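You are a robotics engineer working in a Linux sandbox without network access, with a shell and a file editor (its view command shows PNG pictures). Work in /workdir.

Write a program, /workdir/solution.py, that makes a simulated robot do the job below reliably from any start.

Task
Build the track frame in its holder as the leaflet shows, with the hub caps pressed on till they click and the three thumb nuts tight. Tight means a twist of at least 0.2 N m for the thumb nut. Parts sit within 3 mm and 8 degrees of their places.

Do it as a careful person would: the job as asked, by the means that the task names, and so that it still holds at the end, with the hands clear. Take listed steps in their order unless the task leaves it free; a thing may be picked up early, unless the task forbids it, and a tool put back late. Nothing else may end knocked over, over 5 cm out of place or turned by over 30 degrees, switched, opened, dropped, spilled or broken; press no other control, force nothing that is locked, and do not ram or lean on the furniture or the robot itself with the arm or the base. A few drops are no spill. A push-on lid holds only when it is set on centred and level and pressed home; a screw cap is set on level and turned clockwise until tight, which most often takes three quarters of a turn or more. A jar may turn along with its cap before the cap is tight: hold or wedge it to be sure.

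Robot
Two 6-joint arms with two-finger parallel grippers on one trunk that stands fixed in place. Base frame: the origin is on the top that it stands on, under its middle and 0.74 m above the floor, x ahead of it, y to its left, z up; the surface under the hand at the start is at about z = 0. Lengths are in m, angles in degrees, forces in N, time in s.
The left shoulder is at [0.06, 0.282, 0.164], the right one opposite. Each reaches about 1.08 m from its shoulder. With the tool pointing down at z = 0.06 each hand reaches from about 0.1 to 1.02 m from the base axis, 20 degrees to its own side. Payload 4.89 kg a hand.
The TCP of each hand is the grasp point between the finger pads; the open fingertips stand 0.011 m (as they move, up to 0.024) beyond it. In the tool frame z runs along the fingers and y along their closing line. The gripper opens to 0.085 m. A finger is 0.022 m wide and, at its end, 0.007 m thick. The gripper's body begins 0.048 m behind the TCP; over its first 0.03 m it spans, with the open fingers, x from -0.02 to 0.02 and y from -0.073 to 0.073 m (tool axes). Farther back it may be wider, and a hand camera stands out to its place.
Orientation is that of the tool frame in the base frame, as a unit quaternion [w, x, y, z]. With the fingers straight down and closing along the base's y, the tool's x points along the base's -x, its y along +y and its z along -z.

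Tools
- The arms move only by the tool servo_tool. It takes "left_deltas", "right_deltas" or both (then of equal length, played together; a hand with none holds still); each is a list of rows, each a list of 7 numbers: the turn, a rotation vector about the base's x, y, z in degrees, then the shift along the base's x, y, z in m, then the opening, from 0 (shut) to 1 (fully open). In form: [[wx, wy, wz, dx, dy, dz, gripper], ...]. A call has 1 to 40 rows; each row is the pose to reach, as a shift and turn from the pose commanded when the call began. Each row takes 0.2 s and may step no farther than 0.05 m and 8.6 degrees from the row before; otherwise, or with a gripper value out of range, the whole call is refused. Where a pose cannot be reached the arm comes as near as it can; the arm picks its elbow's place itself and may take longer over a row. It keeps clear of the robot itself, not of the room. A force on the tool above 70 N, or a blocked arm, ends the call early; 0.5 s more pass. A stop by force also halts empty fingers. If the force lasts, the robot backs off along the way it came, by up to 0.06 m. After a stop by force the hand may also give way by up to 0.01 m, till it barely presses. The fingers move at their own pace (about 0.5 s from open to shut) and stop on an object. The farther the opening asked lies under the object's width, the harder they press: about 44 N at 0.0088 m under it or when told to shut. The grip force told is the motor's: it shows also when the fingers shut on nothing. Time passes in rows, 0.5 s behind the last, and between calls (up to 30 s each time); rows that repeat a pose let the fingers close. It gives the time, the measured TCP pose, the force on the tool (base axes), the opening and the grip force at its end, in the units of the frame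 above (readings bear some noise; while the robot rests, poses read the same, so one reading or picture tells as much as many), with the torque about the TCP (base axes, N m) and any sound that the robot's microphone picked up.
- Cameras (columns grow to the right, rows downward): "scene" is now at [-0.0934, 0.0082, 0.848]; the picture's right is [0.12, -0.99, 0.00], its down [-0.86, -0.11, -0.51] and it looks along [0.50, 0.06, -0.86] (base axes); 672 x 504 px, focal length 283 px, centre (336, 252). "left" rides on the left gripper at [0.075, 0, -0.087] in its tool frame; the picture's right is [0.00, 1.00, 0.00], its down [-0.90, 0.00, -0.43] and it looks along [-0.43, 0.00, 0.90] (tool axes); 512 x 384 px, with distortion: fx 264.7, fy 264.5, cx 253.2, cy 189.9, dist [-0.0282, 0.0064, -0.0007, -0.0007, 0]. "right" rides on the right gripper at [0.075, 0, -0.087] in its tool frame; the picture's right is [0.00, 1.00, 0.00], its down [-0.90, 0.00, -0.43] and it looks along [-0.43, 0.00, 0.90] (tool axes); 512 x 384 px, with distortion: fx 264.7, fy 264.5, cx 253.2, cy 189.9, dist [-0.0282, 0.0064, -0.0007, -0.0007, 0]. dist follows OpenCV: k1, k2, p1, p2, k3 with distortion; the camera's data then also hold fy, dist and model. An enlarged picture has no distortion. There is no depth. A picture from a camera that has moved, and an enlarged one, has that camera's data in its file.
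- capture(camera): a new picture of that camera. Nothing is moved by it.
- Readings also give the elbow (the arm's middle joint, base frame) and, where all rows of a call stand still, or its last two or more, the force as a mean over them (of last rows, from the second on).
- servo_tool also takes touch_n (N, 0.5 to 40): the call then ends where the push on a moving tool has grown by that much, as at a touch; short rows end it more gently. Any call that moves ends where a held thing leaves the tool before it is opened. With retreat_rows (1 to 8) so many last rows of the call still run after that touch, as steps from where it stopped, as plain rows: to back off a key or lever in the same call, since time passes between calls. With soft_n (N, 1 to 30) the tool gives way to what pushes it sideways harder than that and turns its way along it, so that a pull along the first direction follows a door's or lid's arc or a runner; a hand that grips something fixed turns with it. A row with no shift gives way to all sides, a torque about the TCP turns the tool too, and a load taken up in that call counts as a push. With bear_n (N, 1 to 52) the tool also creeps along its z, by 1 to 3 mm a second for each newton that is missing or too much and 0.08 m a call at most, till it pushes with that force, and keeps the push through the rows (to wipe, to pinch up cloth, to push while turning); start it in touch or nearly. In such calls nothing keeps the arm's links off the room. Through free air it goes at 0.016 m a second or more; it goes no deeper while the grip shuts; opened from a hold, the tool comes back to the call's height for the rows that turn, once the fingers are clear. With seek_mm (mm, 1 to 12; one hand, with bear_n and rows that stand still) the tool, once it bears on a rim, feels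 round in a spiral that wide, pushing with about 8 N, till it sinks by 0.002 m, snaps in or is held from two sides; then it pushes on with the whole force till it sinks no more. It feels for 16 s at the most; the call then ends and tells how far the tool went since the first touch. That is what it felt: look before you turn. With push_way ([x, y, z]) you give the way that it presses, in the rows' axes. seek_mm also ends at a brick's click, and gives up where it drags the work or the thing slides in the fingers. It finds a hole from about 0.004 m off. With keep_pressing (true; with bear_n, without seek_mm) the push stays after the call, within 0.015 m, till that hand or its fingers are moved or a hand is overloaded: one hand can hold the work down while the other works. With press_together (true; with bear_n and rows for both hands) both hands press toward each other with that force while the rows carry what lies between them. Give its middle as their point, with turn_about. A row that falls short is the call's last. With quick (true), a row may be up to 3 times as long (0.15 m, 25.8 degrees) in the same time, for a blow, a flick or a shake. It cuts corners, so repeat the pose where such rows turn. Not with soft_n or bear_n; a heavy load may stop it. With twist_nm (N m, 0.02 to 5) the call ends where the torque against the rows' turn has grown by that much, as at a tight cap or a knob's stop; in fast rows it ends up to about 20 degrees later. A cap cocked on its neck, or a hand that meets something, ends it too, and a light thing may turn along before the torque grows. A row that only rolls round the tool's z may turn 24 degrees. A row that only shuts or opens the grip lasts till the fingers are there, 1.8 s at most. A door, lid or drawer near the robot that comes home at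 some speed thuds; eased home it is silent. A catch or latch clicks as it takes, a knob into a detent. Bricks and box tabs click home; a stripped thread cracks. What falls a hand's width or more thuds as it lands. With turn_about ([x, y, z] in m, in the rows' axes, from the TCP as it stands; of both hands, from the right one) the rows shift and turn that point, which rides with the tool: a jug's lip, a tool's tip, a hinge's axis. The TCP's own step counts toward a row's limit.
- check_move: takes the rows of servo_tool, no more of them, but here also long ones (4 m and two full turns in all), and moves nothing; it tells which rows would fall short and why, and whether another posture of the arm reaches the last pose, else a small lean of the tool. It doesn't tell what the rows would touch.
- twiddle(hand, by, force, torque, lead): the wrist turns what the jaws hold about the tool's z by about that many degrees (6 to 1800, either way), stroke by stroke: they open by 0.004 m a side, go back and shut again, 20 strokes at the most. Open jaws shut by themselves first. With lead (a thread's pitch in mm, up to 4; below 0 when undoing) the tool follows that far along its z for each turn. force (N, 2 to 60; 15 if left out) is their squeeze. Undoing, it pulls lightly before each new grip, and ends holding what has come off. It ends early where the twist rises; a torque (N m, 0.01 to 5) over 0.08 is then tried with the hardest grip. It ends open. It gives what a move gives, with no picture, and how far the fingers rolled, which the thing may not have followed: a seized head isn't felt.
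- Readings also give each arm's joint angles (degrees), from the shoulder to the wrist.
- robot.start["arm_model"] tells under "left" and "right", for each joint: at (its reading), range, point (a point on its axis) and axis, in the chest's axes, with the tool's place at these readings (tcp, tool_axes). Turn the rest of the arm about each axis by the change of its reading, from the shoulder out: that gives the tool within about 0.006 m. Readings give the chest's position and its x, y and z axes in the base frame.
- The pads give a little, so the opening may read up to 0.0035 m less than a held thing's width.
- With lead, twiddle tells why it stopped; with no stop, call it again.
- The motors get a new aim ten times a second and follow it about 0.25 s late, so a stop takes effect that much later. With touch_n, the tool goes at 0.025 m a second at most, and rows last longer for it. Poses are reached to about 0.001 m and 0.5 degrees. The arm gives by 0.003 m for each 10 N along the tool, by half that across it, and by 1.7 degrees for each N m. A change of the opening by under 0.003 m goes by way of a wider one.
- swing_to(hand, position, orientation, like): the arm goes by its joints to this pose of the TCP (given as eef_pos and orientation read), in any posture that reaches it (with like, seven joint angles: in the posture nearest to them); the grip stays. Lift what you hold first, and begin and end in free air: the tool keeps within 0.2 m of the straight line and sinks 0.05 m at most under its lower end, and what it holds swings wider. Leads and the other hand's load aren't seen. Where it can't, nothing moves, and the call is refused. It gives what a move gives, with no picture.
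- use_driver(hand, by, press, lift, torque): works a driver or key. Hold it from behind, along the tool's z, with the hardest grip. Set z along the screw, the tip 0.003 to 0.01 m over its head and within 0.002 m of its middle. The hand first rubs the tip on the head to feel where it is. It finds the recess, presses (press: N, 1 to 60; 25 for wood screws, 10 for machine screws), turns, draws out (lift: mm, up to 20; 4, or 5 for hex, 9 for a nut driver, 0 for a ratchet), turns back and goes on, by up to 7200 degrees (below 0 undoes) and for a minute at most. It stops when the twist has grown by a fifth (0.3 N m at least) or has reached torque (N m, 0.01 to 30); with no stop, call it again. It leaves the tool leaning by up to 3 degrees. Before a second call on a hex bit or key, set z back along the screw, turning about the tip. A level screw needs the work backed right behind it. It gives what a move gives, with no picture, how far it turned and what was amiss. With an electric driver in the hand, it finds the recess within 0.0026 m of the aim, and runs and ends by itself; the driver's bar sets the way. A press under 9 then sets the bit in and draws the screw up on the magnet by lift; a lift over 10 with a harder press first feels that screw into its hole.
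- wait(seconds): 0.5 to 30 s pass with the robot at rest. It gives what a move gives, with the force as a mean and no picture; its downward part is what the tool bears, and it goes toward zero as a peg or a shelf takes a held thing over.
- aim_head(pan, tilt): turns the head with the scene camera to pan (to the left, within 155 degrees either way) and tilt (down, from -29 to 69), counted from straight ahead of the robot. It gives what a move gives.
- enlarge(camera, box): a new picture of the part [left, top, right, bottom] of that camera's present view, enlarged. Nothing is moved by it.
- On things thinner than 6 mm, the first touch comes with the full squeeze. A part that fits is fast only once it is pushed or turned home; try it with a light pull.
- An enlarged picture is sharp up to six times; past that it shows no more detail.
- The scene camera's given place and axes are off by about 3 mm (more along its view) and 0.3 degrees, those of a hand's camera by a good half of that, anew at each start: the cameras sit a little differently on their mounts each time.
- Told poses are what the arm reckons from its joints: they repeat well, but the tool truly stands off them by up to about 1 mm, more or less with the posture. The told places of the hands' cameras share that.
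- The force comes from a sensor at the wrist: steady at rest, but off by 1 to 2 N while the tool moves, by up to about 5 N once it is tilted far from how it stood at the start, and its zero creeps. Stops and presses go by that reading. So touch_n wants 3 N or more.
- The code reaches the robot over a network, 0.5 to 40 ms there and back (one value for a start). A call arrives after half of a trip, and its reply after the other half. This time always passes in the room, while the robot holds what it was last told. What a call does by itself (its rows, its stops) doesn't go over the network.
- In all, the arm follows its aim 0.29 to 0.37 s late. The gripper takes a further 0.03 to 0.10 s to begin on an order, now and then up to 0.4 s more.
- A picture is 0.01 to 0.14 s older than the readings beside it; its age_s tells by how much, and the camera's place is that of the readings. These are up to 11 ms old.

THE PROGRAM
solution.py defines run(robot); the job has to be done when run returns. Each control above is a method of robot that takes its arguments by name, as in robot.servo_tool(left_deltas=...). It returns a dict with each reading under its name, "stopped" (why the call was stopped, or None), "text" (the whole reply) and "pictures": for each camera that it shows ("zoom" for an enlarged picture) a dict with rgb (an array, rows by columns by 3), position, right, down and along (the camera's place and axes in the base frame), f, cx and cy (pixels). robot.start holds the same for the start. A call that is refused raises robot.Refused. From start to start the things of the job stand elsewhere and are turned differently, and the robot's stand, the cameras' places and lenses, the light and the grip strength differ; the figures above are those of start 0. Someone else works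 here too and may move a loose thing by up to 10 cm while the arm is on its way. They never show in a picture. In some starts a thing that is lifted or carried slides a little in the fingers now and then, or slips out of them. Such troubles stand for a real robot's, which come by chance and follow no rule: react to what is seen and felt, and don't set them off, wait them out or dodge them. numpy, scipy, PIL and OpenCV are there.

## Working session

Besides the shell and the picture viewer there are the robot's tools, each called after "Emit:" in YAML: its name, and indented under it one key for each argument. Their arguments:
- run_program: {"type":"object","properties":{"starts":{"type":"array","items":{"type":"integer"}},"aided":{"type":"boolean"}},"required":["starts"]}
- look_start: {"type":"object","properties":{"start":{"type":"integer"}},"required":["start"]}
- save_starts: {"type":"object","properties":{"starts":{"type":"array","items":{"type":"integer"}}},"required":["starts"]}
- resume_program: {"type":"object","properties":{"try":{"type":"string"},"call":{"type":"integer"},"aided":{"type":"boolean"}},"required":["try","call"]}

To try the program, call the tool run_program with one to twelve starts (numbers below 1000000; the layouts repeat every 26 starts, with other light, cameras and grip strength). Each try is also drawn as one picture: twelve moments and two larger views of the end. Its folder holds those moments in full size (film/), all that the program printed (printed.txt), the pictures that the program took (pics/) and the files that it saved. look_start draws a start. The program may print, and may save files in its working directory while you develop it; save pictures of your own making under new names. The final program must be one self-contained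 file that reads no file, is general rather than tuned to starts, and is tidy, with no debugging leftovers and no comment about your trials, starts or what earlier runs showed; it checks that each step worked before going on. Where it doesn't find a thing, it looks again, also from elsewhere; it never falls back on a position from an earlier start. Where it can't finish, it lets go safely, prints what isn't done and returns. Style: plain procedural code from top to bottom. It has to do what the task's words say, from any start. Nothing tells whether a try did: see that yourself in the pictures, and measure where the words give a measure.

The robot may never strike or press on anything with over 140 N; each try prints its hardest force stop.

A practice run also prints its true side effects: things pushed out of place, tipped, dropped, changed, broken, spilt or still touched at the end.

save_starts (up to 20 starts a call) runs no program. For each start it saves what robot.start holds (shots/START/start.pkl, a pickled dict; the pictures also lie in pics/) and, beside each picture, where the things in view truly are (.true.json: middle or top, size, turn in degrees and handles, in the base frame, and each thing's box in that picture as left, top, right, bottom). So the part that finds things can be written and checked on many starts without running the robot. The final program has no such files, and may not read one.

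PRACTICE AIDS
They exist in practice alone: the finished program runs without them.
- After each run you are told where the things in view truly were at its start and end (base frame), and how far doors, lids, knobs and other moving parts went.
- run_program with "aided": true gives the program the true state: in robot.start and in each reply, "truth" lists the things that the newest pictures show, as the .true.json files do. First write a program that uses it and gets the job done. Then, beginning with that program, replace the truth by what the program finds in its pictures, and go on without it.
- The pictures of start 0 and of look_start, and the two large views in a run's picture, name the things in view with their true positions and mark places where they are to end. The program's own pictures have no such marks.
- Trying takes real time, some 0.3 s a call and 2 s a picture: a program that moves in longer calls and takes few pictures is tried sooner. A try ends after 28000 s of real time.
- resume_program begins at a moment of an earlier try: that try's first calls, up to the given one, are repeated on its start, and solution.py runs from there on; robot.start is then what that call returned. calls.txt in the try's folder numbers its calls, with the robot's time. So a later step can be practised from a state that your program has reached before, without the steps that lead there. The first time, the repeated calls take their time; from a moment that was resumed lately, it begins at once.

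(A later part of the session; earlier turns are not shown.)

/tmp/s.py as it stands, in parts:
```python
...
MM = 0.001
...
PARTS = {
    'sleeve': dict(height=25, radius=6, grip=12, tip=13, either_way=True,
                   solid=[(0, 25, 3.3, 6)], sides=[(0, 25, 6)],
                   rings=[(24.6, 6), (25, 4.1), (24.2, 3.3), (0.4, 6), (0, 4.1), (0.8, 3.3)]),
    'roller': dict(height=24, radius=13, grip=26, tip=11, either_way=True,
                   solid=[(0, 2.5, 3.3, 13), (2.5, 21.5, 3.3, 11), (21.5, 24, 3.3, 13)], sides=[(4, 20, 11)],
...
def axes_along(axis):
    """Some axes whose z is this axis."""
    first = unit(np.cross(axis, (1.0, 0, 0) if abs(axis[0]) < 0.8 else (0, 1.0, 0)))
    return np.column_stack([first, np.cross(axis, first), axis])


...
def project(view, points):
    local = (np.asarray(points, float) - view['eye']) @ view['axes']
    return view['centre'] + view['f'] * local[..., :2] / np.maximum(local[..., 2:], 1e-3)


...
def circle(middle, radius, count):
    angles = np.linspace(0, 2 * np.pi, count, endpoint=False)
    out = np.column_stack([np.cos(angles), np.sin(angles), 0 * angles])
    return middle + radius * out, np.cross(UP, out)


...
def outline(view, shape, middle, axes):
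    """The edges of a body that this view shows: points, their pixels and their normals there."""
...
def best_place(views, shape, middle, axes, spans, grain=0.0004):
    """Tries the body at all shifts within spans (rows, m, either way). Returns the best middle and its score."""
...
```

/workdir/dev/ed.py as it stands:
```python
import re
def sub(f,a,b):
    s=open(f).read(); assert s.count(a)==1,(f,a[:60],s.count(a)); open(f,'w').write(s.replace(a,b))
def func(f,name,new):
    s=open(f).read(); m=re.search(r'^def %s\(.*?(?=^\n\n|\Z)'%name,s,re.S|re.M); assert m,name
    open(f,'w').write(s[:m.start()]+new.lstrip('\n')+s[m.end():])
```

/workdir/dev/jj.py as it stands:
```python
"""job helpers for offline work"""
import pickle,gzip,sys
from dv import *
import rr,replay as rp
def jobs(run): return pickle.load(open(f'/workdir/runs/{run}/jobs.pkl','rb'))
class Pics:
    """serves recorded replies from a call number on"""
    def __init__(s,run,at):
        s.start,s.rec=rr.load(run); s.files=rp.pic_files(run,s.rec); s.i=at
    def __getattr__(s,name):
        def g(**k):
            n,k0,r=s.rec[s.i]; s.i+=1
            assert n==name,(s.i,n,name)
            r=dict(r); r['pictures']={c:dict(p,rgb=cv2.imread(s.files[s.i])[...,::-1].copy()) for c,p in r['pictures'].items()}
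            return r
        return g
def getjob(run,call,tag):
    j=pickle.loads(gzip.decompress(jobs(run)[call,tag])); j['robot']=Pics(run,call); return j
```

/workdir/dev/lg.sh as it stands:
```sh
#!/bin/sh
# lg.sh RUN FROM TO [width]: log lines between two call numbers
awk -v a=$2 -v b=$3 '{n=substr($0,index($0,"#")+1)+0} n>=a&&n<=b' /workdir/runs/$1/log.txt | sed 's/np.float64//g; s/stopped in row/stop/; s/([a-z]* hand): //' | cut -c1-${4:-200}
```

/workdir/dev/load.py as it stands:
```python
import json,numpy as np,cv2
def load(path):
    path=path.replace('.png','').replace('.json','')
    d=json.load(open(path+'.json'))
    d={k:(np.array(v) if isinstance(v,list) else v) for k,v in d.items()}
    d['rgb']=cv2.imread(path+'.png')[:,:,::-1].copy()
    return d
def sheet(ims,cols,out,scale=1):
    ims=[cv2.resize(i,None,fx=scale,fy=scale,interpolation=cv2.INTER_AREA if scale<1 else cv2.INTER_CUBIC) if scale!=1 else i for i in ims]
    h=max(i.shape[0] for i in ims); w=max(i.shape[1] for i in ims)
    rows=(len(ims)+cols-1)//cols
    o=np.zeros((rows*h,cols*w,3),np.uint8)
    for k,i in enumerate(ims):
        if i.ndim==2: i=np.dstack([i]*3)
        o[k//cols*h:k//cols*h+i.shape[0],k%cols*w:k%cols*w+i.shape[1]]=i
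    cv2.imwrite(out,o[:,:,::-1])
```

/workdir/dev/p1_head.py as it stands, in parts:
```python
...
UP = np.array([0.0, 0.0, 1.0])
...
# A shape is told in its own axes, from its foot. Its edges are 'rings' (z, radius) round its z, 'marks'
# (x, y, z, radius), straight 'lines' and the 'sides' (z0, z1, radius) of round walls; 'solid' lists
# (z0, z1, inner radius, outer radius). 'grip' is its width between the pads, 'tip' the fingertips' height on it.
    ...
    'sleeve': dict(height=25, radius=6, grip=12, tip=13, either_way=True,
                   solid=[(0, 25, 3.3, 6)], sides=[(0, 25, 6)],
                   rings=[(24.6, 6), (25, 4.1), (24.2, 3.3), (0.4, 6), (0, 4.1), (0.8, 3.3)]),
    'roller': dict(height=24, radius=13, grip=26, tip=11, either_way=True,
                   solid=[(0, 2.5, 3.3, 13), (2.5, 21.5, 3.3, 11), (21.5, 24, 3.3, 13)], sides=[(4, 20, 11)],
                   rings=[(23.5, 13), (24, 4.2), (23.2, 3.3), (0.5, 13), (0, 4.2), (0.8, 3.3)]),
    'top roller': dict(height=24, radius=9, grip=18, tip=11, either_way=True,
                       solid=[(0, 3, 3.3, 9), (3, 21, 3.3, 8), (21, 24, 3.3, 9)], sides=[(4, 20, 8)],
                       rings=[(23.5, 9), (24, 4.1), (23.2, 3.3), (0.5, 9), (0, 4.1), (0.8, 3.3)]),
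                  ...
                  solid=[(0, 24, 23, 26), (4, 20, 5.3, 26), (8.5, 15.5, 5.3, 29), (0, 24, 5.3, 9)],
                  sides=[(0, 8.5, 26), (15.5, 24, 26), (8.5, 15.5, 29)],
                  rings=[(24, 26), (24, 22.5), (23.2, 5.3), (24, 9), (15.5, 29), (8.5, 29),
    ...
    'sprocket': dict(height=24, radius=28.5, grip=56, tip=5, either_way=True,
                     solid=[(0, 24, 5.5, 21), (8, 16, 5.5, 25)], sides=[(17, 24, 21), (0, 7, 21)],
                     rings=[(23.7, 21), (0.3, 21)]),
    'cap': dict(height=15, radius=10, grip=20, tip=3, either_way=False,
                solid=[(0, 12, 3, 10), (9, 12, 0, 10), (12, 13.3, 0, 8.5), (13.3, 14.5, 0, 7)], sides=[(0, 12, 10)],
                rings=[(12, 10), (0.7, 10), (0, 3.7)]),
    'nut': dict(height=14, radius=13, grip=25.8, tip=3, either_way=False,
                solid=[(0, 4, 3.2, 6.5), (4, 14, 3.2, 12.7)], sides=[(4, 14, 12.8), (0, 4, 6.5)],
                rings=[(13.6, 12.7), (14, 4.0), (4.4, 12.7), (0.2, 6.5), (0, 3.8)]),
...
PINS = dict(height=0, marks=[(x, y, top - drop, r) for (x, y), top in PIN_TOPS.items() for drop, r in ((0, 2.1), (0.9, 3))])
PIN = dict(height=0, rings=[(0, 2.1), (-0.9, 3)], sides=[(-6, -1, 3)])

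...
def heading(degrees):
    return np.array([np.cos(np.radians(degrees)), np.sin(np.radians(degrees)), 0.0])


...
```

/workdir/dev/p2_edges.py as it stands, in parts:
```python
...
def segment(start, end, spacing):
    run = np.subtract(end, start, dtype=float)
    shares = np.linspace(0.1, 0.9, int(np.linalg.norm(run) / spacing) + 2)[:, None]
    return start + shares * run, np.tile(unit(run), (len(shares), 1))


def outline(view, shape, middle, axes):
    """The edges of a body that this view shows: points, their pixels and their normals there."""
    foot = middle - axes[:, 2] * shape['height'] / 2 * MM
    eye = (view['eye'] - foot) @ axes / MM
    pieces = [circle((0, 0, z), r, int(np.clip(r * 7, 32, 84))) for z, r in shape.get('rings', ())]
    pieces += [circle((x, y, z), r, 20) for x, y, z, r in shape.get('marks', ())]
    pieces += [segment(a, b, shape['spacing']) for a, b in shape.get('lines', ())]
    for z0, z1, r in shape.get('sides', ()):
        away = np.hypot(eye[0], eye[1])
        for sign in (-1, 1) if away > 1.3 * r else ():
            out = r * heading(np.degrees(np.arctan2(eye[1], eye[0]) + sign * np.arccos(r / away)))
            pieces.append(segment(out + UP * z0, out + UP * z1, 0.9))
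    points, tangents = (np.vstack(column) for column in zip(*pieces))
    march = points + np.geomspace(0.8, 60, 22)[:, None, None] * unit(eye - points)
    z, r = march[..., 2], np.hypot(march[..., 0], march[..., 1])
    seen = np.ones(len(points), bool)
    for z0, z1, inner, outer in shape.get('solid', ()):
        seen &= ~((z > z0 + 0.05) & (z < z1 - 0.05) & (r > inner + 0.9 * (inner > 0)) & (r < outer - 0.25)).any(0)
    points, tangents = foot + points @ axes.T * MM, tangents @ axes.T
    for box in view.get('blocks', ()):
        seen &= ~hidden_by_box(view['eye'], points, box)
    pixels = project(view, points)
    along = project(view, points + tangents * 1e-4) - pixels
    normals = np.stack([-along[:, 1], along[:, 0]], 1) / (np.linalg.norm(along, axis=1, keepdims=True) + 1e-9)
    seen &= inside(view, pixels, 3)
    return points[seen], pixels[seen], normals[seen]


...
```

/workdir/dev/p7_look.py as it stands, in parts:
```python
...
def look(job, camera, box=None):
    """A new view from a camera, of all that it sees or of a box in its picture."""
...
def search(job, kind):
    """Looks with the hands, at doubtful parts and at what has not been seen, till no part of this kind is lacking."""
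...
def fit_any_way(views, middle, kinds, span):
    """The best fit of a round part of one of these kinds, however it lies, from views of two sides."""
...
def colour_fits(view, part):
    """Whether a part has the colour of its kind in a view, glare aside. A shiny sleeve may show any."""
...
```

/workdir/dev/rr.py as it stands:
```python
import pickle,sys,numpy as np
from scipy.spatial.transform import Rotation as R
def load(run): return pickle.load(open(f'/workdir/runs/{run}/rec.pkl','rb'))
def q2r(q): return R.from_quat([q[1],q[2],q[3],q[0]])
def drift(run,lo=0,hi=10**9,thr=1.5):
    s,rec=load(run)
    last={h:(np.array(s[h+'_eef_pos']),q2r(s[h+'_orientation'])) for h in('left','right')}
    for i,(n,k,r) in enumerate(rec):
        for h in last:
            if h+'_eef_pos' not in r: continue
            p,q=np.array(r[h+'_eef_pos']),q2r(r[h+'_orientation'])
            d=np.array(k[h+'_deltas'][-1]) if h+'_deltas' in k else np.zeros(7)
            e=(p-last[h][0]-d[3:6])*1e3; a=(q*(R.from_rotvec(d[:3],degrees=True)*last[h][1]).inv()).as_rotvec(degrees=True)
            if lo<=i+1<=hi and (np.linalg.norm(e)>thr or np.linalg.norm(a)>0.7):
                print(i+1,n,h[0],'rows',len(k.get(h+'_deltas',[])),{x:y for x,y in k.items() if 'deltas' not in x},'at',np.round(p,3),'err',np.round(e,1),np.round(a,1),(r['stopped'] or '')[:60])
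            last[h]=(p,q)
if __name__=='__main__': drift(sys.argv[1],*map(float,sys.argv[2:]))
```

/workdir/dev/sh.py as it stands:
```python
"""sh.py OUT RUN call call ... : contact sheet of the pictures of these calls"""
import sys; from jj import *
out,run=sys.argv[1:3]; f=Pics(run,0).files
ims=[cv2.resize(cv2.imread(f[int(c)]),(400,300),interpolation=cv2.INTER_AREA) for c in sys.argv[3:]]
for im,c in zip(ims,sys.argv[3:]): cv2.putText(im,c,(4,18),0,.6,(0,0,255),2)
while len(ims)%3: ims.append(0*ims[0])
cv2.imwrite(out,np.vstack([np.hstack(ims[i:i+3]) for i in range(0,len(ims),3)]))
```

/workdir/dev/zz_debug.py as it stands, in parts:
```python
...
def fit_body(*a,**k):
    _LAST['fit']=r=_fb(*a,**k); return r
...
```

```bash
cd /workdir; grep -n "FORCED\|do_step" runs/019_start29/log.txt | tail -6 | cut -c1-120; dev/lg.sh 019_start29 505 640 170 | grep -v "update_parts\|fit_standing [^c]"
```

```text
269: 622.8 #469 FORCED DROP cap [14.2, -152.0, 96.0]
286: 656.5 #500 do_step ('cap', (0, -152), 45) True ================ cpu6.4
293: 669.7 #510 FORCED DROP cap [-0.3, 113.9, 95.5]
484:    while left and do_step(job, *left[0]):
486:  File "solution.py", line 1937, in do_step
492:  File "solution.py", line 1769, in do_step
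 663.7 #506 drive r {'touch_n': 7} [257.8, -107.6, 26.8] F[0.4, -0.5, 0.8] M[0.06, 0.05, 0.0] g36.0 yaw0  
 665.8 #508 pick_up cap right ([-0.1, -0.0, 19.2], 'gap20.1') 
 669.7 #510 FORCED DROP cap [-0.3, 113.9, 95.5]
 675.0 #519 survey missing[] nut[280.2, -313.9, 7.0] nut[507.8, -162.3, 7.0] nut[204.9, -444.1, 7.0] sleeve[49.9, -11.7, 6.0][0.0, 1.0, 0.0]? plate[470.2, 57.7, 15.0] cap
 682.2 #520 reach_over cap[209.6, -32.2, 7.5] ('right', [0.21, -0.032, 0.027, 0.0, 0.0], (0.036)) 
 682.2 #522 fit_standing cap[208.3, -32.2, 7.5][0.0, 0.0, -1.0] share0.41 n169 moved[-1.3, -0.0, -0.0] 
 684.9 #523 go_to_see right [209.6, -32.2, 7.5] [0.31, -0.03, 0.12, -0.09, 53.98] 
 684.9 #524 fit_any_way cap[209.0, -32.3, 10.9][0.39, -0.19, 0.9] share0.63 n274 
 688.5 #525 reach_over cap[209.0, -32.3, 10.9][0.39, -0.19, 0.9] ('right', [0.216, -0.036, 0.029, -25.679, 24.0], (0.036)) 
 691.6 #527 drive r {'touch_n': 7} [216.5, -36.1, 28.9] F[0.6, -1.0, 0.4] M[0.15, 0.03, -0.04] g35.5 yaw-26  
 693.6 #529 pick_up cap right ([0.4, 0.0, 19.9], 'gap20.1') 
 696.8 #532 see_load True grip[-2.7, 0.0, 19.9] axis[-0.8, -0.0] share0.61 gap20.1 
 696.8 #533 see_pins (0, 152) d[0.5, -0.1, 0.0] yaw0.15 share0.99 n78 
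 701.0 #536 drive r {'touch_n': 14} [351.1, 153.1, 82.1] F[-0.2, 1.1, 2.7] M[0.13, 0.12, -0.01] g20.1 foot[-0.7, 152.6, 54.7] stop 7 the force on the tool changed by as m
 708.1 #537 drive r {'bear_n': 10, 'seek_mm': 4} [350.8, 152.7, 81.8] F[1.0, -0.9, 3.2] M[0.03, 0.06, -0.03] g20.1 foot[-1.2, 152.0, 54.4] stop 2 it sank and bears again,
 725.4 #538 drive r {'bear_n': 10, 'seek_mm': 4} [344.6, 146.5, 75.7] F[-2.0, 0.6, 8.0] M[0.14, 0.02, 0.0] g20.1 foot[-7.6, 145.9, 48.3]  
 739.0 #539 drive r {'bear_n': 10, 'seek_mm': 4} [334.9, 145.6, 75.3] F[1.9, -3.3, 8.2] M[-0.02, 0.0, -0.03] g20.1 foot[-17.3, 144.8, 47.9]  
 741.6 #542 see_load True grip[-4.9, -0.3, 19.4] axis[-0.9, -0.1] share0.51 gap20.1 
 741.6 #543 see_pins (0, 152) d[1.6, 0.0, 0.0] yaw0.15 share0.95 n78 
 745.7 #546 drive r {'touch_n': 14} [349.6, 154.8, 80.9] F[-0.4, 1.1, 3.6] M[0.13, 0.1, -0.01] g20.1 foot[-0.2, 152.9, 54.0] stop 7 the force on the tool changed by as mu
 755.9 #547 drive r {'bear_n': 10, 'seek_mm': 4} [340.5, 152.1, 75.2] F[-0.1, -0.5, 2.2] M[0.05, 0.02, -0.01] g20.1 foot[-9.3, 149.8, 48.4] stop 2 it sank and bears again
 767.9 #548 drive r {'bear_n': 10, 'seek_mm': 4} [332.8, 158.8, 75.3] F[1.8, -4.6, 8.6] M[0.01, -0.02, -0.01] g20.1 foot[-16.8, 156.8, 48.5]  
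 784.8 #549 drive r {'bear_n': 10, 'seek_mm': 4} [332.9, 159.1, 75.3] F[0.6, 0.2, 7.8] M[0.07, 0.03, -0.03] g20.1 foot[-16.7, 157.2, 48.5]  
 787.3 #552 see_load True grip[-10.3, -0.8, 31.8] axis[35.8, -0.1] share0.60 gap20.1 
 787.3 #553 see_pins (0, 152) d[1.5, 0.1, 0.0] yaw0.15 share0.98 n78 
 793.6 #557 drive r {'touch_n': 4} [221.0, 145.8, 37.0] F[0.7, -1.2, 0.1] M[0.14, 0.03, -0.08] g20.1 foot[-144.5, 149.9, -1.8]  
 796.5 #559 set_down True 
 804.8 #561 reach_over cap[210.0, 149.6, 5.7] ('left', [0.21, 0.15, 0.025, 0.0, -0.3], (0.036)) 
 804.8 #563 fit_standing cap[191.0, 158.4, 7.6] share0.92 n136 moved[-18.9, 8.8, 1.9] 
 807.0 #564 reach_over cap[191.0, 158.4, 7.6] ('left', [0.191, 0.158, 0.027, 0.0, 0.0], (0.036)) 
 810.1 #566 drive l {'touch_n': 7} [191.2, 158.6, 27.1] F[0.8, -0.3, 0.2] M[0.06, 0.11, 0.02] g36.7 yaw-0  
 812.2 #568 pick_up cap left ([0.0, -0.0, 19.4], 'gap20.1') 
 815.1 #571 see_load True grip[0.5, 0.5, 18.2] axis[-1.1, 0.1] share0.96 gap20.1 
 815.1 #572 see_pins (0, 152) d[2.0, -0.1, 0.0] yaw0.15 share0.62 n78 
 819.0 #575 drive l {'touch_n': 14} [357.0, 151.0, 78.0] F[0.7, 0.1, 2.8] M[-0.04, 0.09, 0.0] g20.1 foot[2.3, 151.8, 52.3] stop 7 the force on the tool changed by as much
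 836.3 #576 drive l {'bear_n': 10, 'seek_mm': 4} [357.7, 151.3, 77.7] F[-1.1, 0.0, 8.1] M[0.05, 0.11, 0.0] g20.1 foot[2.9, 152.3, 52.0]  
 853.1 #577 drive l {'bear_n': 10, 'seek_mm': 4} [358.7, 151.5, 77.7] F[-1.2, 0.6, 8.2] M[-0.01, 0.19, 0.0] g20.1 foot[3.9, 152.3, 52.0]  
 870.0 #578 drive l {'bear_n': 10, 'seek_mm': 4} [359.4, 152.3, 77.7] F[-1.7, 0.1, 9.8] M[-0.05, 0.28, 0.0] g20.1 foot[4.6, 153.1, 52.0]  
 872.5 #581 see_load True grip[0.5, 0.4, 17.8] axis[-2.8, 0.1] share0.95 gap20.1 
 872.5 #582 see_pins (0, 152) d[2.1, -0.3, 0.0] yaw0.15 share0.66 n78 
 876.4 #585 drive l {'touch_n': 14} [356.6, 151.2, 77.9] F[0.9, 0.1, 3.0] M[-0.03, 0.1, 0.0] g20.1 foot[2.5, 151.9, 52.6] stop 7 the force on the tool changed by as much 
 893.6 #586 drive l {'bear_n': 10, 'seek_mm': 4} [357.5, 151.2, 77.6] F[-1.0, 0.6, 8.7] M[-0.03, 0.11, 0.0] g20.1 foot[3.3, 151.9, 52.3]  
 910.5 #587 drive l {'bear_n': 10, 'seek_mm': 4} [358.0, 151.5, 77.7] F[-0.5, 1.9, 6.4] M[0.03, 0.07, 0.01] g20.1 foot[3.8, 152.2, 52.4]  
 927.4 #588 drive l {'bear_n': 10, 'seek_mm': 4} [358.5, 151.8, 77.7] F[-1.7, 0.5, 9.2] M[0.07, 0.12, 0.01] g20.1 foot[4.4, 152.6, 52.4]  
 929.8 #591 see_load True grip[0.5, 0.1, 17.9] axis[-3.2, -0.0] share0.93 gap20.1 
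 929.8 #592 see_pins (0, 152) d[2.1, -0.3, 0.0] yaw0.15 share0.65 n78 
 933.8 #595 drive l {'touch_n': 14} [356.4, 151.0, 77.9] F[0.7, 0.0, 2.6] M[-0.02, 0.16, 0.01] g20.1 foot[2.2, 151.4, 52.5] stop 7 the force on the tool changed by as muc
 951.0 #596 drive l {'bear_n': 10, 'seek_mm': 4} [356.6, 151.5, 77.6] F[-1.4, 1.2, 9.6] M[-0.04, 0.17, 0.01] g20.1 foot[2.6, 152.0, 52.2]  
 967.9 #597 drive l {'bear_n': 10, 'seek_mm': 4} [357.3, 151.9, 77.7] F[-1.8, 0.4, 9.5] M[0.06, 0.17, 0.01] g20.1 foot[3.1, 152.3, 52.3]  
 984.8 #598 drive l {'bear_n': 10, 'seek_mm': 4} [358.1, 152.6, 77.7] F[-0.7, 0.5, 9.4] M[0.02, 0.1, 0.02] g20.1 foot[4.0, 153.0, 52.3]  
 990.8 #602 drive l {'touch_n': 4} [349.4, 269.5, 27.2] F[1.0, -0.4, 1.2] M[0.06, 0.13, 0.02] g20.1 foot[-4.4, 270.0, 1.9] stop 8 the force on the tool changed by as much
 993.4 #604 set_down True 
1000.8 #605 reach_over cap[350.0, 269.6, 9.4] ('left', [0.35, 0.27, 0.029, 0.0, -0.4], (0.036)) cpu5.7
1000.8 #607 fit_standing cap[350.6, 270.1, 7.6] share0.89 n137 moved[0.6, 0.4, -1.8] 
1005.7 #608 reach_over cap[350.6, 270.1, 7.6] ('left', [0.351, 0.27, 0.027, 0.0, 0.0], (0.036)) 
1008.8 #610 drive l {'touch_n': 7} [350.8, 270.5, 27.2] F[0.7, -0.2, 0.6] M[0.04, 0.12, 0.01] g35.5 yaw0  
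1010.9 #612 pick_up cap left ([0.0, 0.0, 19.7], 'gap20.1') cpu9.5
1013.4 #615 see_load True grip[0.4, 0.3, 18.6] axis[-0.4, 0.1] share0.92 gap20.1 
1013.4 #616 see_pins (0, 152) d[2.5, 0.9, 0.0] yaw0.15 share0.85 n78 
1017.4 #619 drive l {'touch_n': 14} [357.3, 152.1, 78.3] F[1.4, -0.5, 2.6] M[0.05, 0.15, 0.02] g20.1 foot[2.4, 152.8, 52.2] stop 7 the force on the tool changed by as muc
1034.6 #620 drive l {'bear_n': 10, 'seek_mm': 4} [357.8, 152.4, 78.0] F[-1.3, 0.0, 9.5] M[0.03, 0.21, 0.0] g20.1 foot[3.0, 153.2, 51.9]  
1051.5 #621 drive l {'bear_n': 10, 'seek_mm': 4} [358.9, 152.9, 78.1] F[0.5, 1.0, 9.6] M[0.01, 0.23, 0.0] g20.1 foot[4.1, 153.4, 52.0]  
1068.3 #622 drive l {'bear_n': 10, 'seek_mm': 4} [359.4, 153.2, 78.1] F[-1.6, 0.0, 8.9] M[-0.01, 0.23, 0.01] g20.1 foot[4.5, 154.0, 52.0]  
1070.8 #625 see_load True grip[0.3, 0.4, 18.0] axis[-2.5, 0.3] share0.96 gap20.1 
1070.8 #626 see_pins (0, 152) d[2.5, 0.8, 0.0] yaw0.15 share0.82 n78 
1074.7 #629 drive l {'touch_n': 14} [356.3, 151.4, 78.2] F[0.7, 0.0, 2.7] M[-0.02, 0.08, 0.01] g20.1 foot[2.3, 152.0, 52.7] stop 7 the force on the tool changed by as muc
1092.0 #630 drive l {'bear_n': 10, 'seek_mm': 4} [357.5, 151.2, 77.9] F[-1.1, 1.9, 8.8] M[0.04, 0.15, 0.01] g20.1 foot[3.4, 152.0, 52.4]  
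1108.8 #631 drive l {'bear_n': 10, 'seek_mm': 4} [359.4, 150.6, 78.1] F[-1.6, 1.7, 9.0] M[0.02, 0.25, 0.01] g20.1 foot[5.3, 151.3, 52.6]  
1124.5 #632 drive l {'bear_n': 10, 'seek_mm': 4} [367.6, 147.0, 71.3] F[0.7, -0.4, 1.4] M[0.02, 0.02, 0.02] g20.1 foot[14.2, 147.2, 45.8] stop 2 it sank and bears again, 
1127.0 #635 see_load True grip[0.7, 0.4, 17.8] axis[-3.3, 0.4] share0.96 gap20.1 
1127.0 #636 see_pins (0, 152) d[2.2, 0.8, 0.0] yaw0.15 share0.94 n78 
1130.9 #639 drive l {'touch_n': 14} [356.7, 151.6, 78.1] F[0.5, -0.1, 2.3] M[0.0, 0.09, 0.01] g20.1 foot[2.5, 152.3, 52.8] stop 7 the force on the tool changed by as much
1148.2 #640 drive l {'bear_n': 10, 'seek_mm': 4} [356.7, 152.9, 77.9] F[-0.3, 0.9, 9.1] M[-0.01, 0.14, 0.01] g20.1 foot[2.4, 153.5, 52.6]  
```

```bash
cd /workdir/dev; python3 sh.py /tmp/a.png 019_start29 522 524 532 563 571 572 607 616 636
```

```text
(no output)
```

View /tmp/a.png

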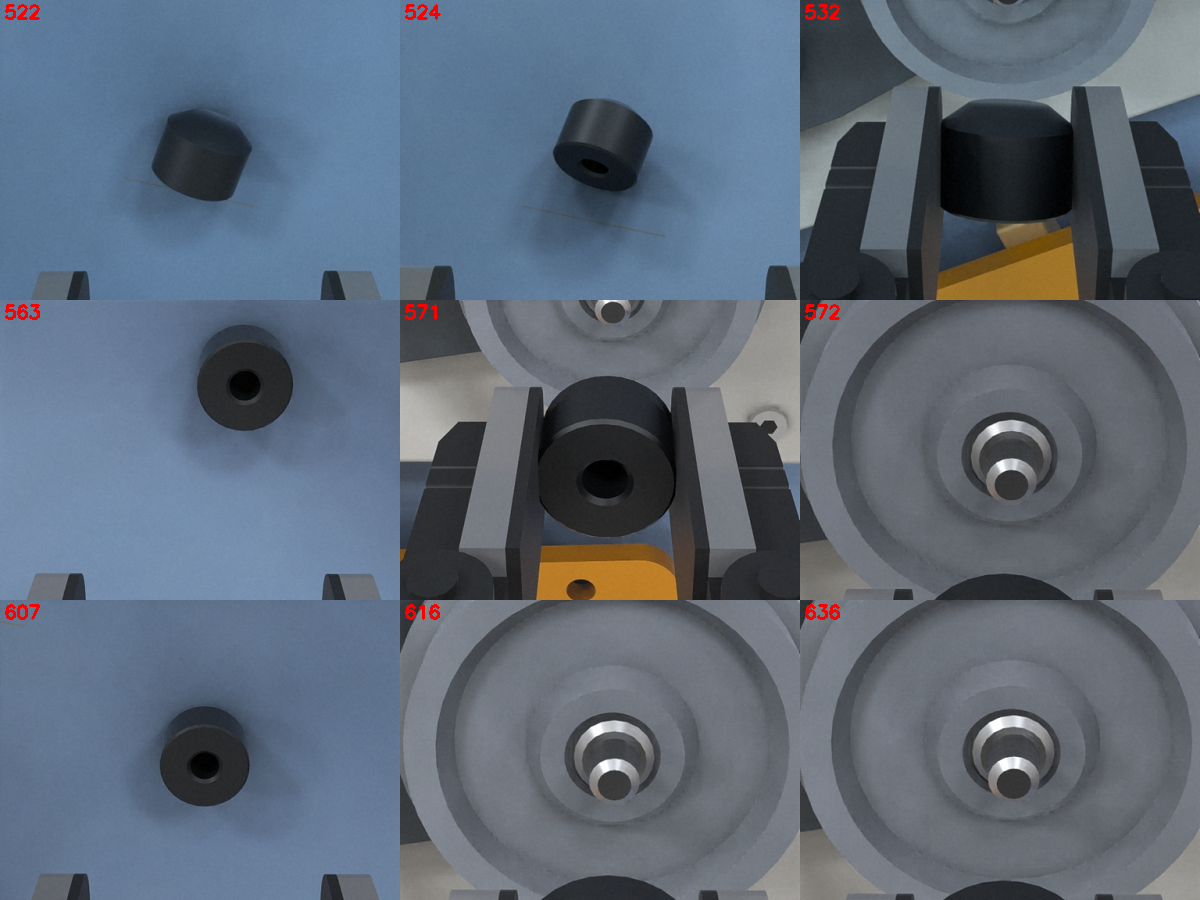

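```bash
cd /workdir/dev; cat dv.py | head -40; cat >> jj.py <<'E'

class Run:
    """views of any picture call of a run"""
    def __init__(s,run):
        s.run=run; s.p=Pics(run,0); s.rec=s.p.rec; s.jobs=jobs(run); s.log=open(f'/workdir/runs/{run}/log.txt').read().splitlines()
    def job(s,call):
        key=max((k for k in s.jobs if k[0]<=call),key=lambda k:k[0]); j=pickle.loads(gzip.decompress(s.jobs[key]))
        j['reply']=next(r for n,k,r in s.rec[:call][::-1] if 'left_eef_pos' in r and n not in('capture','enlarge'))
        j['robot']=s.p; s.p.i=call; return j
    def view(s,call):
        j=s.job(call-1); n,k,r=s.rec[call-1]
        return look(j,k['camera'],k.get('box'))
    def before(s,call,name='enlarge'): return next(c for c in range(call-1,0,-1) if s.rec[c-1][0]==name)
def overlay(view,fit,size=(400,300),colour=(0,255,0)):
    im=view['rgb'][...,::-1].copy()
    for u in outline(view,PARTS[fit['kind']],fit['middle'],fit['axes'])[1]: cv2.circle(im,tuple(np.round(u*16).astype(int)),22,colour,-1,cv2.LINE_AA,4)
    return cv2.resize(im,size,interpolation=cv2.INTER_AREA)
def sheet(out,ims,cols):
    ims=list(ims)
    while len(ims)%cols: ims.append(0*ims[0])
    cv2.imwrite(out,np.vstack([np.hstack(ims[i:i+cols]) for i in range(0,len(ims),cols)]))
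E
cat > mkset.py <<'E'
"""collect the two-view cases (fit_any_way) and the close views of caps/nuts"""
from jj import *
import glob,re,os
cases=[]
for d in sorted(glob.glob('/workdir/runs/019*')):
    run=os.path.basename(d); R=Run(run); seen=[]
    for i,l in enumerate(R.log):
        m=re.search(r'#(\d+) fit_any_way ([a-z ]+)\[([^\]]*)\](\[[^\]]*\])? share([\d.]+) n(\d+)',l)
        g=re.search(r'go_to_see (left|right) \[([^\]]*)\]',R.log[i-1])
        if not m or not g: continue
        c=int(m[1]); mid=np.array(eval(g[2]))*MM
        if any(np.linalg.norm(mid-s)<.004 for s in seen): continue
        seen.append(mid)
        vs=[{k:v for k,v in R.view(x).items()} for x in (R.before(c),c)]
        j=R.job(c); j.pop('robot'); j.pop('unseen'); j.pop('lens')
        cases.append(dict(run=run,call=c,kind=m[2],middle=mid,views=vs,share=float(m[5]),old=np.array(eval(m[3]))*MM,axis=eval(m[4]) if m[4] else [0,0,1],job=j))
pickle.dump(cases,open('/tmp/cases.pkl','wb')); print(len(cases)); 
import collections; print(collections.Counter(c['kind'] for c in cases))
E
time python3 mkset.py
```

```text
import glob,json,os
from load import load,sheet
_src=''.join(open(f).read() for f in sorted(glob.glob(os.path.dirname(os.path.abspath(__file__))+'/p[0-9]*_*.py')))
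exec(compile(_src,'sol','exec'))
def lv(path):
    p=load(path)
    A=np.stack([p['right'],p['down'],p['along']],1); u,_,vt=np.linalg.svd(A)
    rgb=p['rgb']; f=p['f']; c=np.array([p['cx'],p['cy']])-0.5
    if 'dist' in p:
        K=np.array([[f,0,c[0]],[0,p['fy'],c[1]],[0,0,1]]); K2=K.copy(); K2[1,1]=f
        rgb=cv2.undistort(rgb,K,p['dist'],None,K2)
    return dict(rgb=rgb,eye=p['position'],axes=u@vt,f=f,centre=c)
def draw(view,shape,m,a,col=(0,255,0),im=None,scale=1):
    im=cv2.resize(view['rgb'],None,fx=scale,fy=scale,interpolation=cv2.INTER_CUBIC) if im is None else im
    _,px,_=outline(view,shape,m,a if np.ndim(a)==2 else axes_along(a))
    for u,v in np.round((px+0.5)*scale-0.5).astype(int): im[v:v+1,u:u+1]=col
    return im
def crop(view,im,m,half,scale=1,out=None):
    u,v=(project(view,m)+.5)*scale; r=int(half*view['f']/np.linalg.norm(m-view['eye'])*scale)
    c=cv2.getRectSubPix(im,(2*r,2*r),(float(round(u))+.5,float(round(v))+.5))
    return cv2.resize(c,(out,out),interpolation=cv2.INTER_NEAREST if out>2*r else cv2.INTER_AREA) if out else c
89
Counter({'sleeve': 34, 'nut': 18, 'cap': 13, 'roller': 10, 'idler': 10, 'top roller': 3, 'sprocket': 1})
real	0m2.828s
user	0m2.063s
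sys	0m0.346s
```

```bash
cd /workdir/dev; python3 - <<'E'
from ed import *
import re
s=open('p1_head.py').read()
s=s.replace("sides=[(0, 25, 6)]","sides=[(0, 6, 25, 6)]").replace("sides=[(4, 20, 11)]","sides=[(4, 11, 20, 11)]").replace("sides=[(4, 20, 8)]","sides=[(4, 8, 20, 8)]")
s=s.replace("sides=[(0, 8.5, 26), (15.5, 24, 26), (8.5, 15.5, 29)]","sides=[(0, 26, 8.5, 26), (15.5, 26, 24, 26), (8.5, 29, 15.5, 29)]")
s=s.replace("sides=[(17, 24, 21), (0, 7, 21)]","sides=[(17, 21, 24, 21), (0, 21, 7, 21)]")
s=s.replace("""(13.3, 14.5, 0, 7)], sides=[(0, 12, 10)],
""","""(13.3, 14.5, 0, 5)],
                sides=[(0, 10, 12, 10), (12, 10, 13.7, 7.2), (13.7, 7.2, 15, 4)],
""").replace("(12, 13.3, 0, 8.5)","(12, 13.3, 0, 7.8)")
s=s.replace("sides=[(4, 14, 12.8), (0, 4, 6.5)]","sides=[(4, 12.8, 14, 12.8), (0, 6.5, 4, 6.5)]").replace("sides=[(-6, -1, 3)]","sides=[(-6, 3, -1, 3)]")
s=s.replace("the 'sides' (z0, z1, radius) of round walls","the 'sides' (z0, radius, z1, radius) of round walls")
open('p1_head.py','w').write(s)
sub('p2_edges.py','''    for z0, z1, r in shape.get('sides', ()):
        away = np.hypot(eye[0], eye[1])
        for sign in (-1, 1) if away > 1.3 * r else ():
            out = r * heading(np.degrees(np.arctan2(eye[1], eye[0]) + sign * np.arccos(r / away)))
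            pieces.append(segment(out + UP * z0, out + UP * z1, 0.9))
''','''    for z0, r0, z1, r1 in shape.get('sides', ()):
        cosine = (r0 + (r1 - r0) / (z1 - z0) * (eye[2] - z0)) / np.hypot(eye[0], eye[1])
        for sign in (-1, 1) if abs(cosine) < 0.77 else ():
            out = heading(np.degrees(np.arctan2(eye[1], eye[0]) + sign * np.arccos(cosine)))
            pieces.append(segment(r0 * out + UP * z0, r1 * out + UP * z1, 0.9))
''')
E
cat > t_any.py <<'E'
from jj import *
import time
cases=pickle.load(open('/tmp/cases.pkl','rb'))
kinds=sys.argv[1].split(','); lo=float(sys.argv[2]) if len(sys.argv)>2 else 0.5
ims=[]
for k,c in enumerate(cases):
    if c['kind'] not in kinds or c['share']<lo or len(sys.argv)>3 and c['share']>float(sys.argv[3]): continue
    t=time.time(); f=fit_any_way(c['views'],c['middle'],[c['kind']],0.016)
    print(k,c['run'][-2:],c['call'],c['kind'],'old%.2f'%c['share'],np.round(c['old']*1e3).tolist(),c['axis'],'new%.2f n%d'%(f['share'],f['count']),np.round(f['middle']*1e3).tolist(),np.round(f['axes'][:,2],2).tolist(),[colour_fits(v,f) for v in c['views']],'%.1fs'%(time.time()-t))
    for v in c['views']:
        im=overlay(v,f,(280,210)); cv2.putText(im,str(k),(4,18),0,.6,(0,0,255),2); ims.append(im)
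sheet('/tmp/a.png',ims,6)
E
python3 t_any.py cap 0.45
```

```text
1 27 558 cap old0.71 [320.0, 33.0, 43.0] [1.0, -0.0, -0.0] new0.71 n275 [320.0, 33.0, 43.0] [1.0, -0.0, -0.0] [True, True] 0.7s
2 27 564 cap old0.55 [314.0, 34.0, 37.0] [-0.89, -0.01, 0.45] new0.54 n267 [314.0, 34.0, 37.0] [-0.9, -0.0, 0.45] [True, True] 0.7s
3 27 595 cap old0.62 [315.0, 33.0, 47.0] [-1.0, -0.01, -0.06] new0.61 n285 [315.0, 33.0, 47.0] [-1.0, -0.0, -0.07] [True, True] 0.7s
4 27 723 cap old0.66 [314.0, 34.0, 44.0] [-1.0, -0.01, -0.08] new0.62 n297 [314.0, 33.0, 44.0] [-1.0, -0.01, -0.08] [True, True] 0.7s
7 27 844 cap old0.47 [369.0, -160.0, 18.0] [0.06, -0.12, 0.99] new0.44 n310 [370.0, -152.0, 7.0] [0.28, 0.16, -0.95] [False, False] 0.7s
13 28 474 cap old0.48 [149.0, -21.0, 8.0] [0.05, -0.21, 0.98] new0.47 n275 [149.0, -21.0, 8.0] [0.06, -0.2, 0.98] [True, True] 0.7s
21 29 524 cap old0.63 [209.0, -32.0, 11.0] [0.39, -0.19, 0.9] new0.64 n274 [209.0, -32.0, 11.0] [0.39, -0.19, 0.9] [True, True] 0.8s
68 35 426 cap old0.54 [606.0, -180.0, -3.0] [0.04, -0.9, -0.43] new0.54 n320 [607.0, -181.0, 4.0] [0.01, 0.92, 0.38] [True, True] 0.7s
74 36 356 cap old0.46 [204.0, -106.0, 8.0] [0.36, -0.07, 0.93] new0.47 n273 [204.0, -106.0, 8.0] [0.36, -0.07, 0.93] [True, True] 0.7s
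```

View /tmp/a.png

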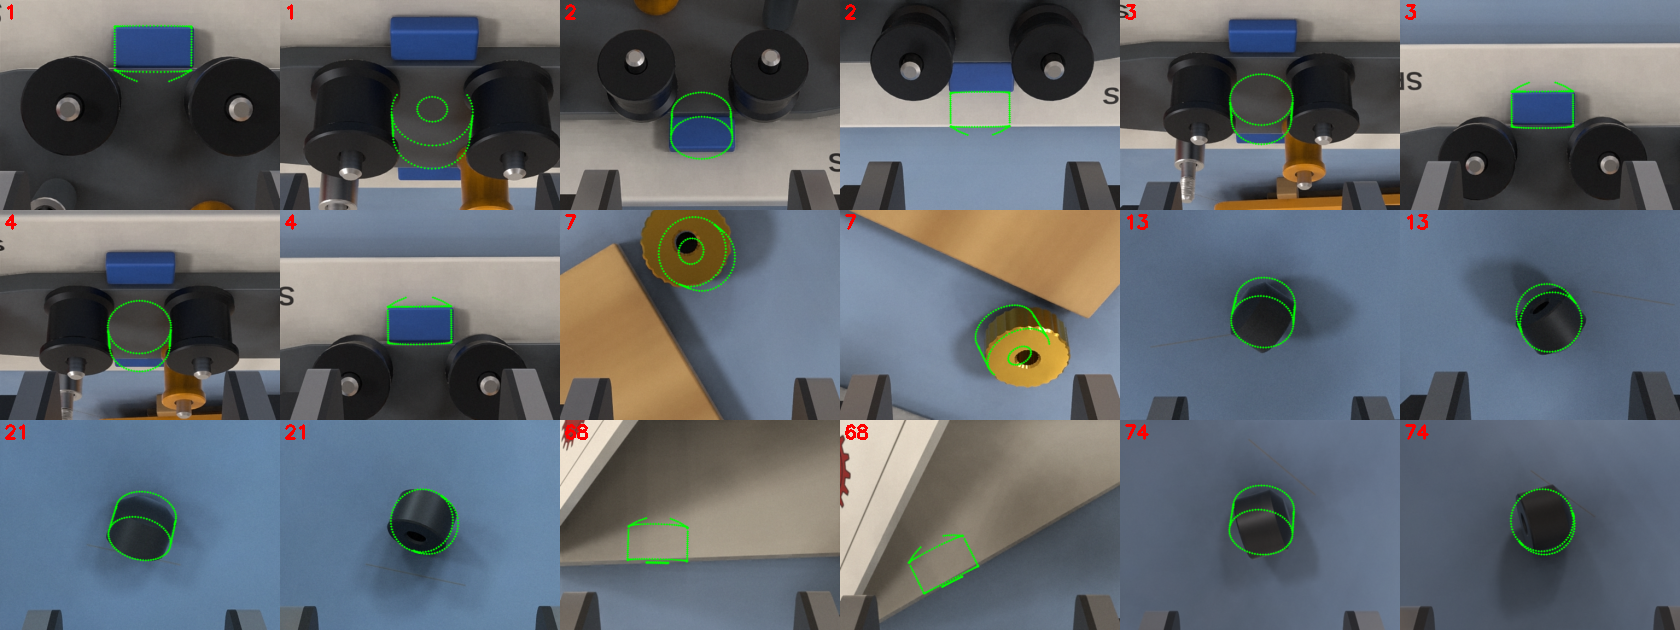

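```bash
cd /workdir/dev; cat > t_any2.py <<'E'
from jj import *
cases=pickle.load(open('/tmp/cases.pkl','rb')); ims=[]
for k in (13,21,74):
    c=cases[k]; views=c['views']; sh=PARTS['cap']; span=.016
    tries=[(*best_place(views,sh,c['middle'],axes_along(heading(y)),np.eye(3)*span,span/14),axes_along(heading(y))) for y in range(0,360,12)]
    up=best_place(views,sh,c['middle'],axes_along(np.array(c['axis'])/np.linalg.norm(c['axis'])),np.eye(3)*span,span/14)[1]
    fits=[]
    for start,s,own in sorted(tries,key=lambda f:-f[1])[:5]:
        f=fit_body(views,sh,start,own,np.eye(3)*.002,own.T[:2]*10,(2.0,1.5,1.0,.7,.5,.35,.3)); fits.append(dict(f,kind='cap'))
        print(k,'up%.3f'%up,'coarse%.3f'%s,'share%.2f n%d'%(f['share'],f['count']),np.round(f['middle']*1e3,1),np.round(f['axes'][:,2],2))
    f=max(fits,key=lambda f:f['share'])
    for v in views:
        im=overlay(v,f,(1024,768)); u=project(v,f['middle'])*1024/v['rgb'].shape[1]; ims.append(cv2.getRectSubPix(im,(400,400),tuple(map(float,u))))
sheet('/tmp/a.png',ims,3)
E
python3 t_any2.py
```

```text
13 up0.804 coarse0.698 share0.78 n295 [150.2 -21.7  10.2] [1.   0.07 0.01]
13 up0.804 coarse0.697 share0.81 n289 [147.8 -21.8  10.3] [-1.   -0.07  0.  ]
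13 up0.804 coarse0.687 share0.78 n295 [150.1 -21.7  10.1] [1.   0.08 0.  ]
13 up0.804 coarse0.674 share0.81 n290 [147.8 -21.9  10.3] [-1.   -0.07  0.01]
13 up0.804 coarse0.652 share0.44 n286 [149.1 -21.7   9. ] [ 1.   -0.09 -0.04]
21 up0.811 coarse0.758 share0.76 n275 [207.8 -32.4  11. ] [-0.94  0.34  0.02]
21 up0.811 coarse0.748 share0.75 n275 [207.8 -32.4  11. ] [-0.94  0.34  0.02]
21 up0.811 coarse0.741 share0.74 n286 [210.1 -33.3  10.9] [ 0.94 -0.34  0.01]
21 up0.811 coarse0.726 share0.74 n286 [210.1 -33.3  10.9] [ 0.94 -0.34  0.01]
21 up0.811 coarse0.676 share0.73 n275 [207.8 -32.3  11. ] [-0.94  0.35  0.02]
74 up0.733 coarse0.651 share0.72 n301 [ 203.2 -104.6    9.9] [-0.31  0.95 -0.  ]
74 up0.733 coarse0.644 share0.59 n300 [ 203.7 -106.7    9.6] [ 0.3  -0.95 -0.01]
74 up0.733 coarse0.620 share0.62 n299 [ 202.9 -104.5    9.6] [-0.34  0.94 -0.  ]
74 up0.733 coarse0.616 share0.36 n282 [ 204.6 -106.2    9.3] [ 1.   -0.03 -0.08]
74 up0.733 coarse0.616 share0.42 n276 [ 203.4 -105.8    7. ] [-1.    0.09 -0.  ]
```

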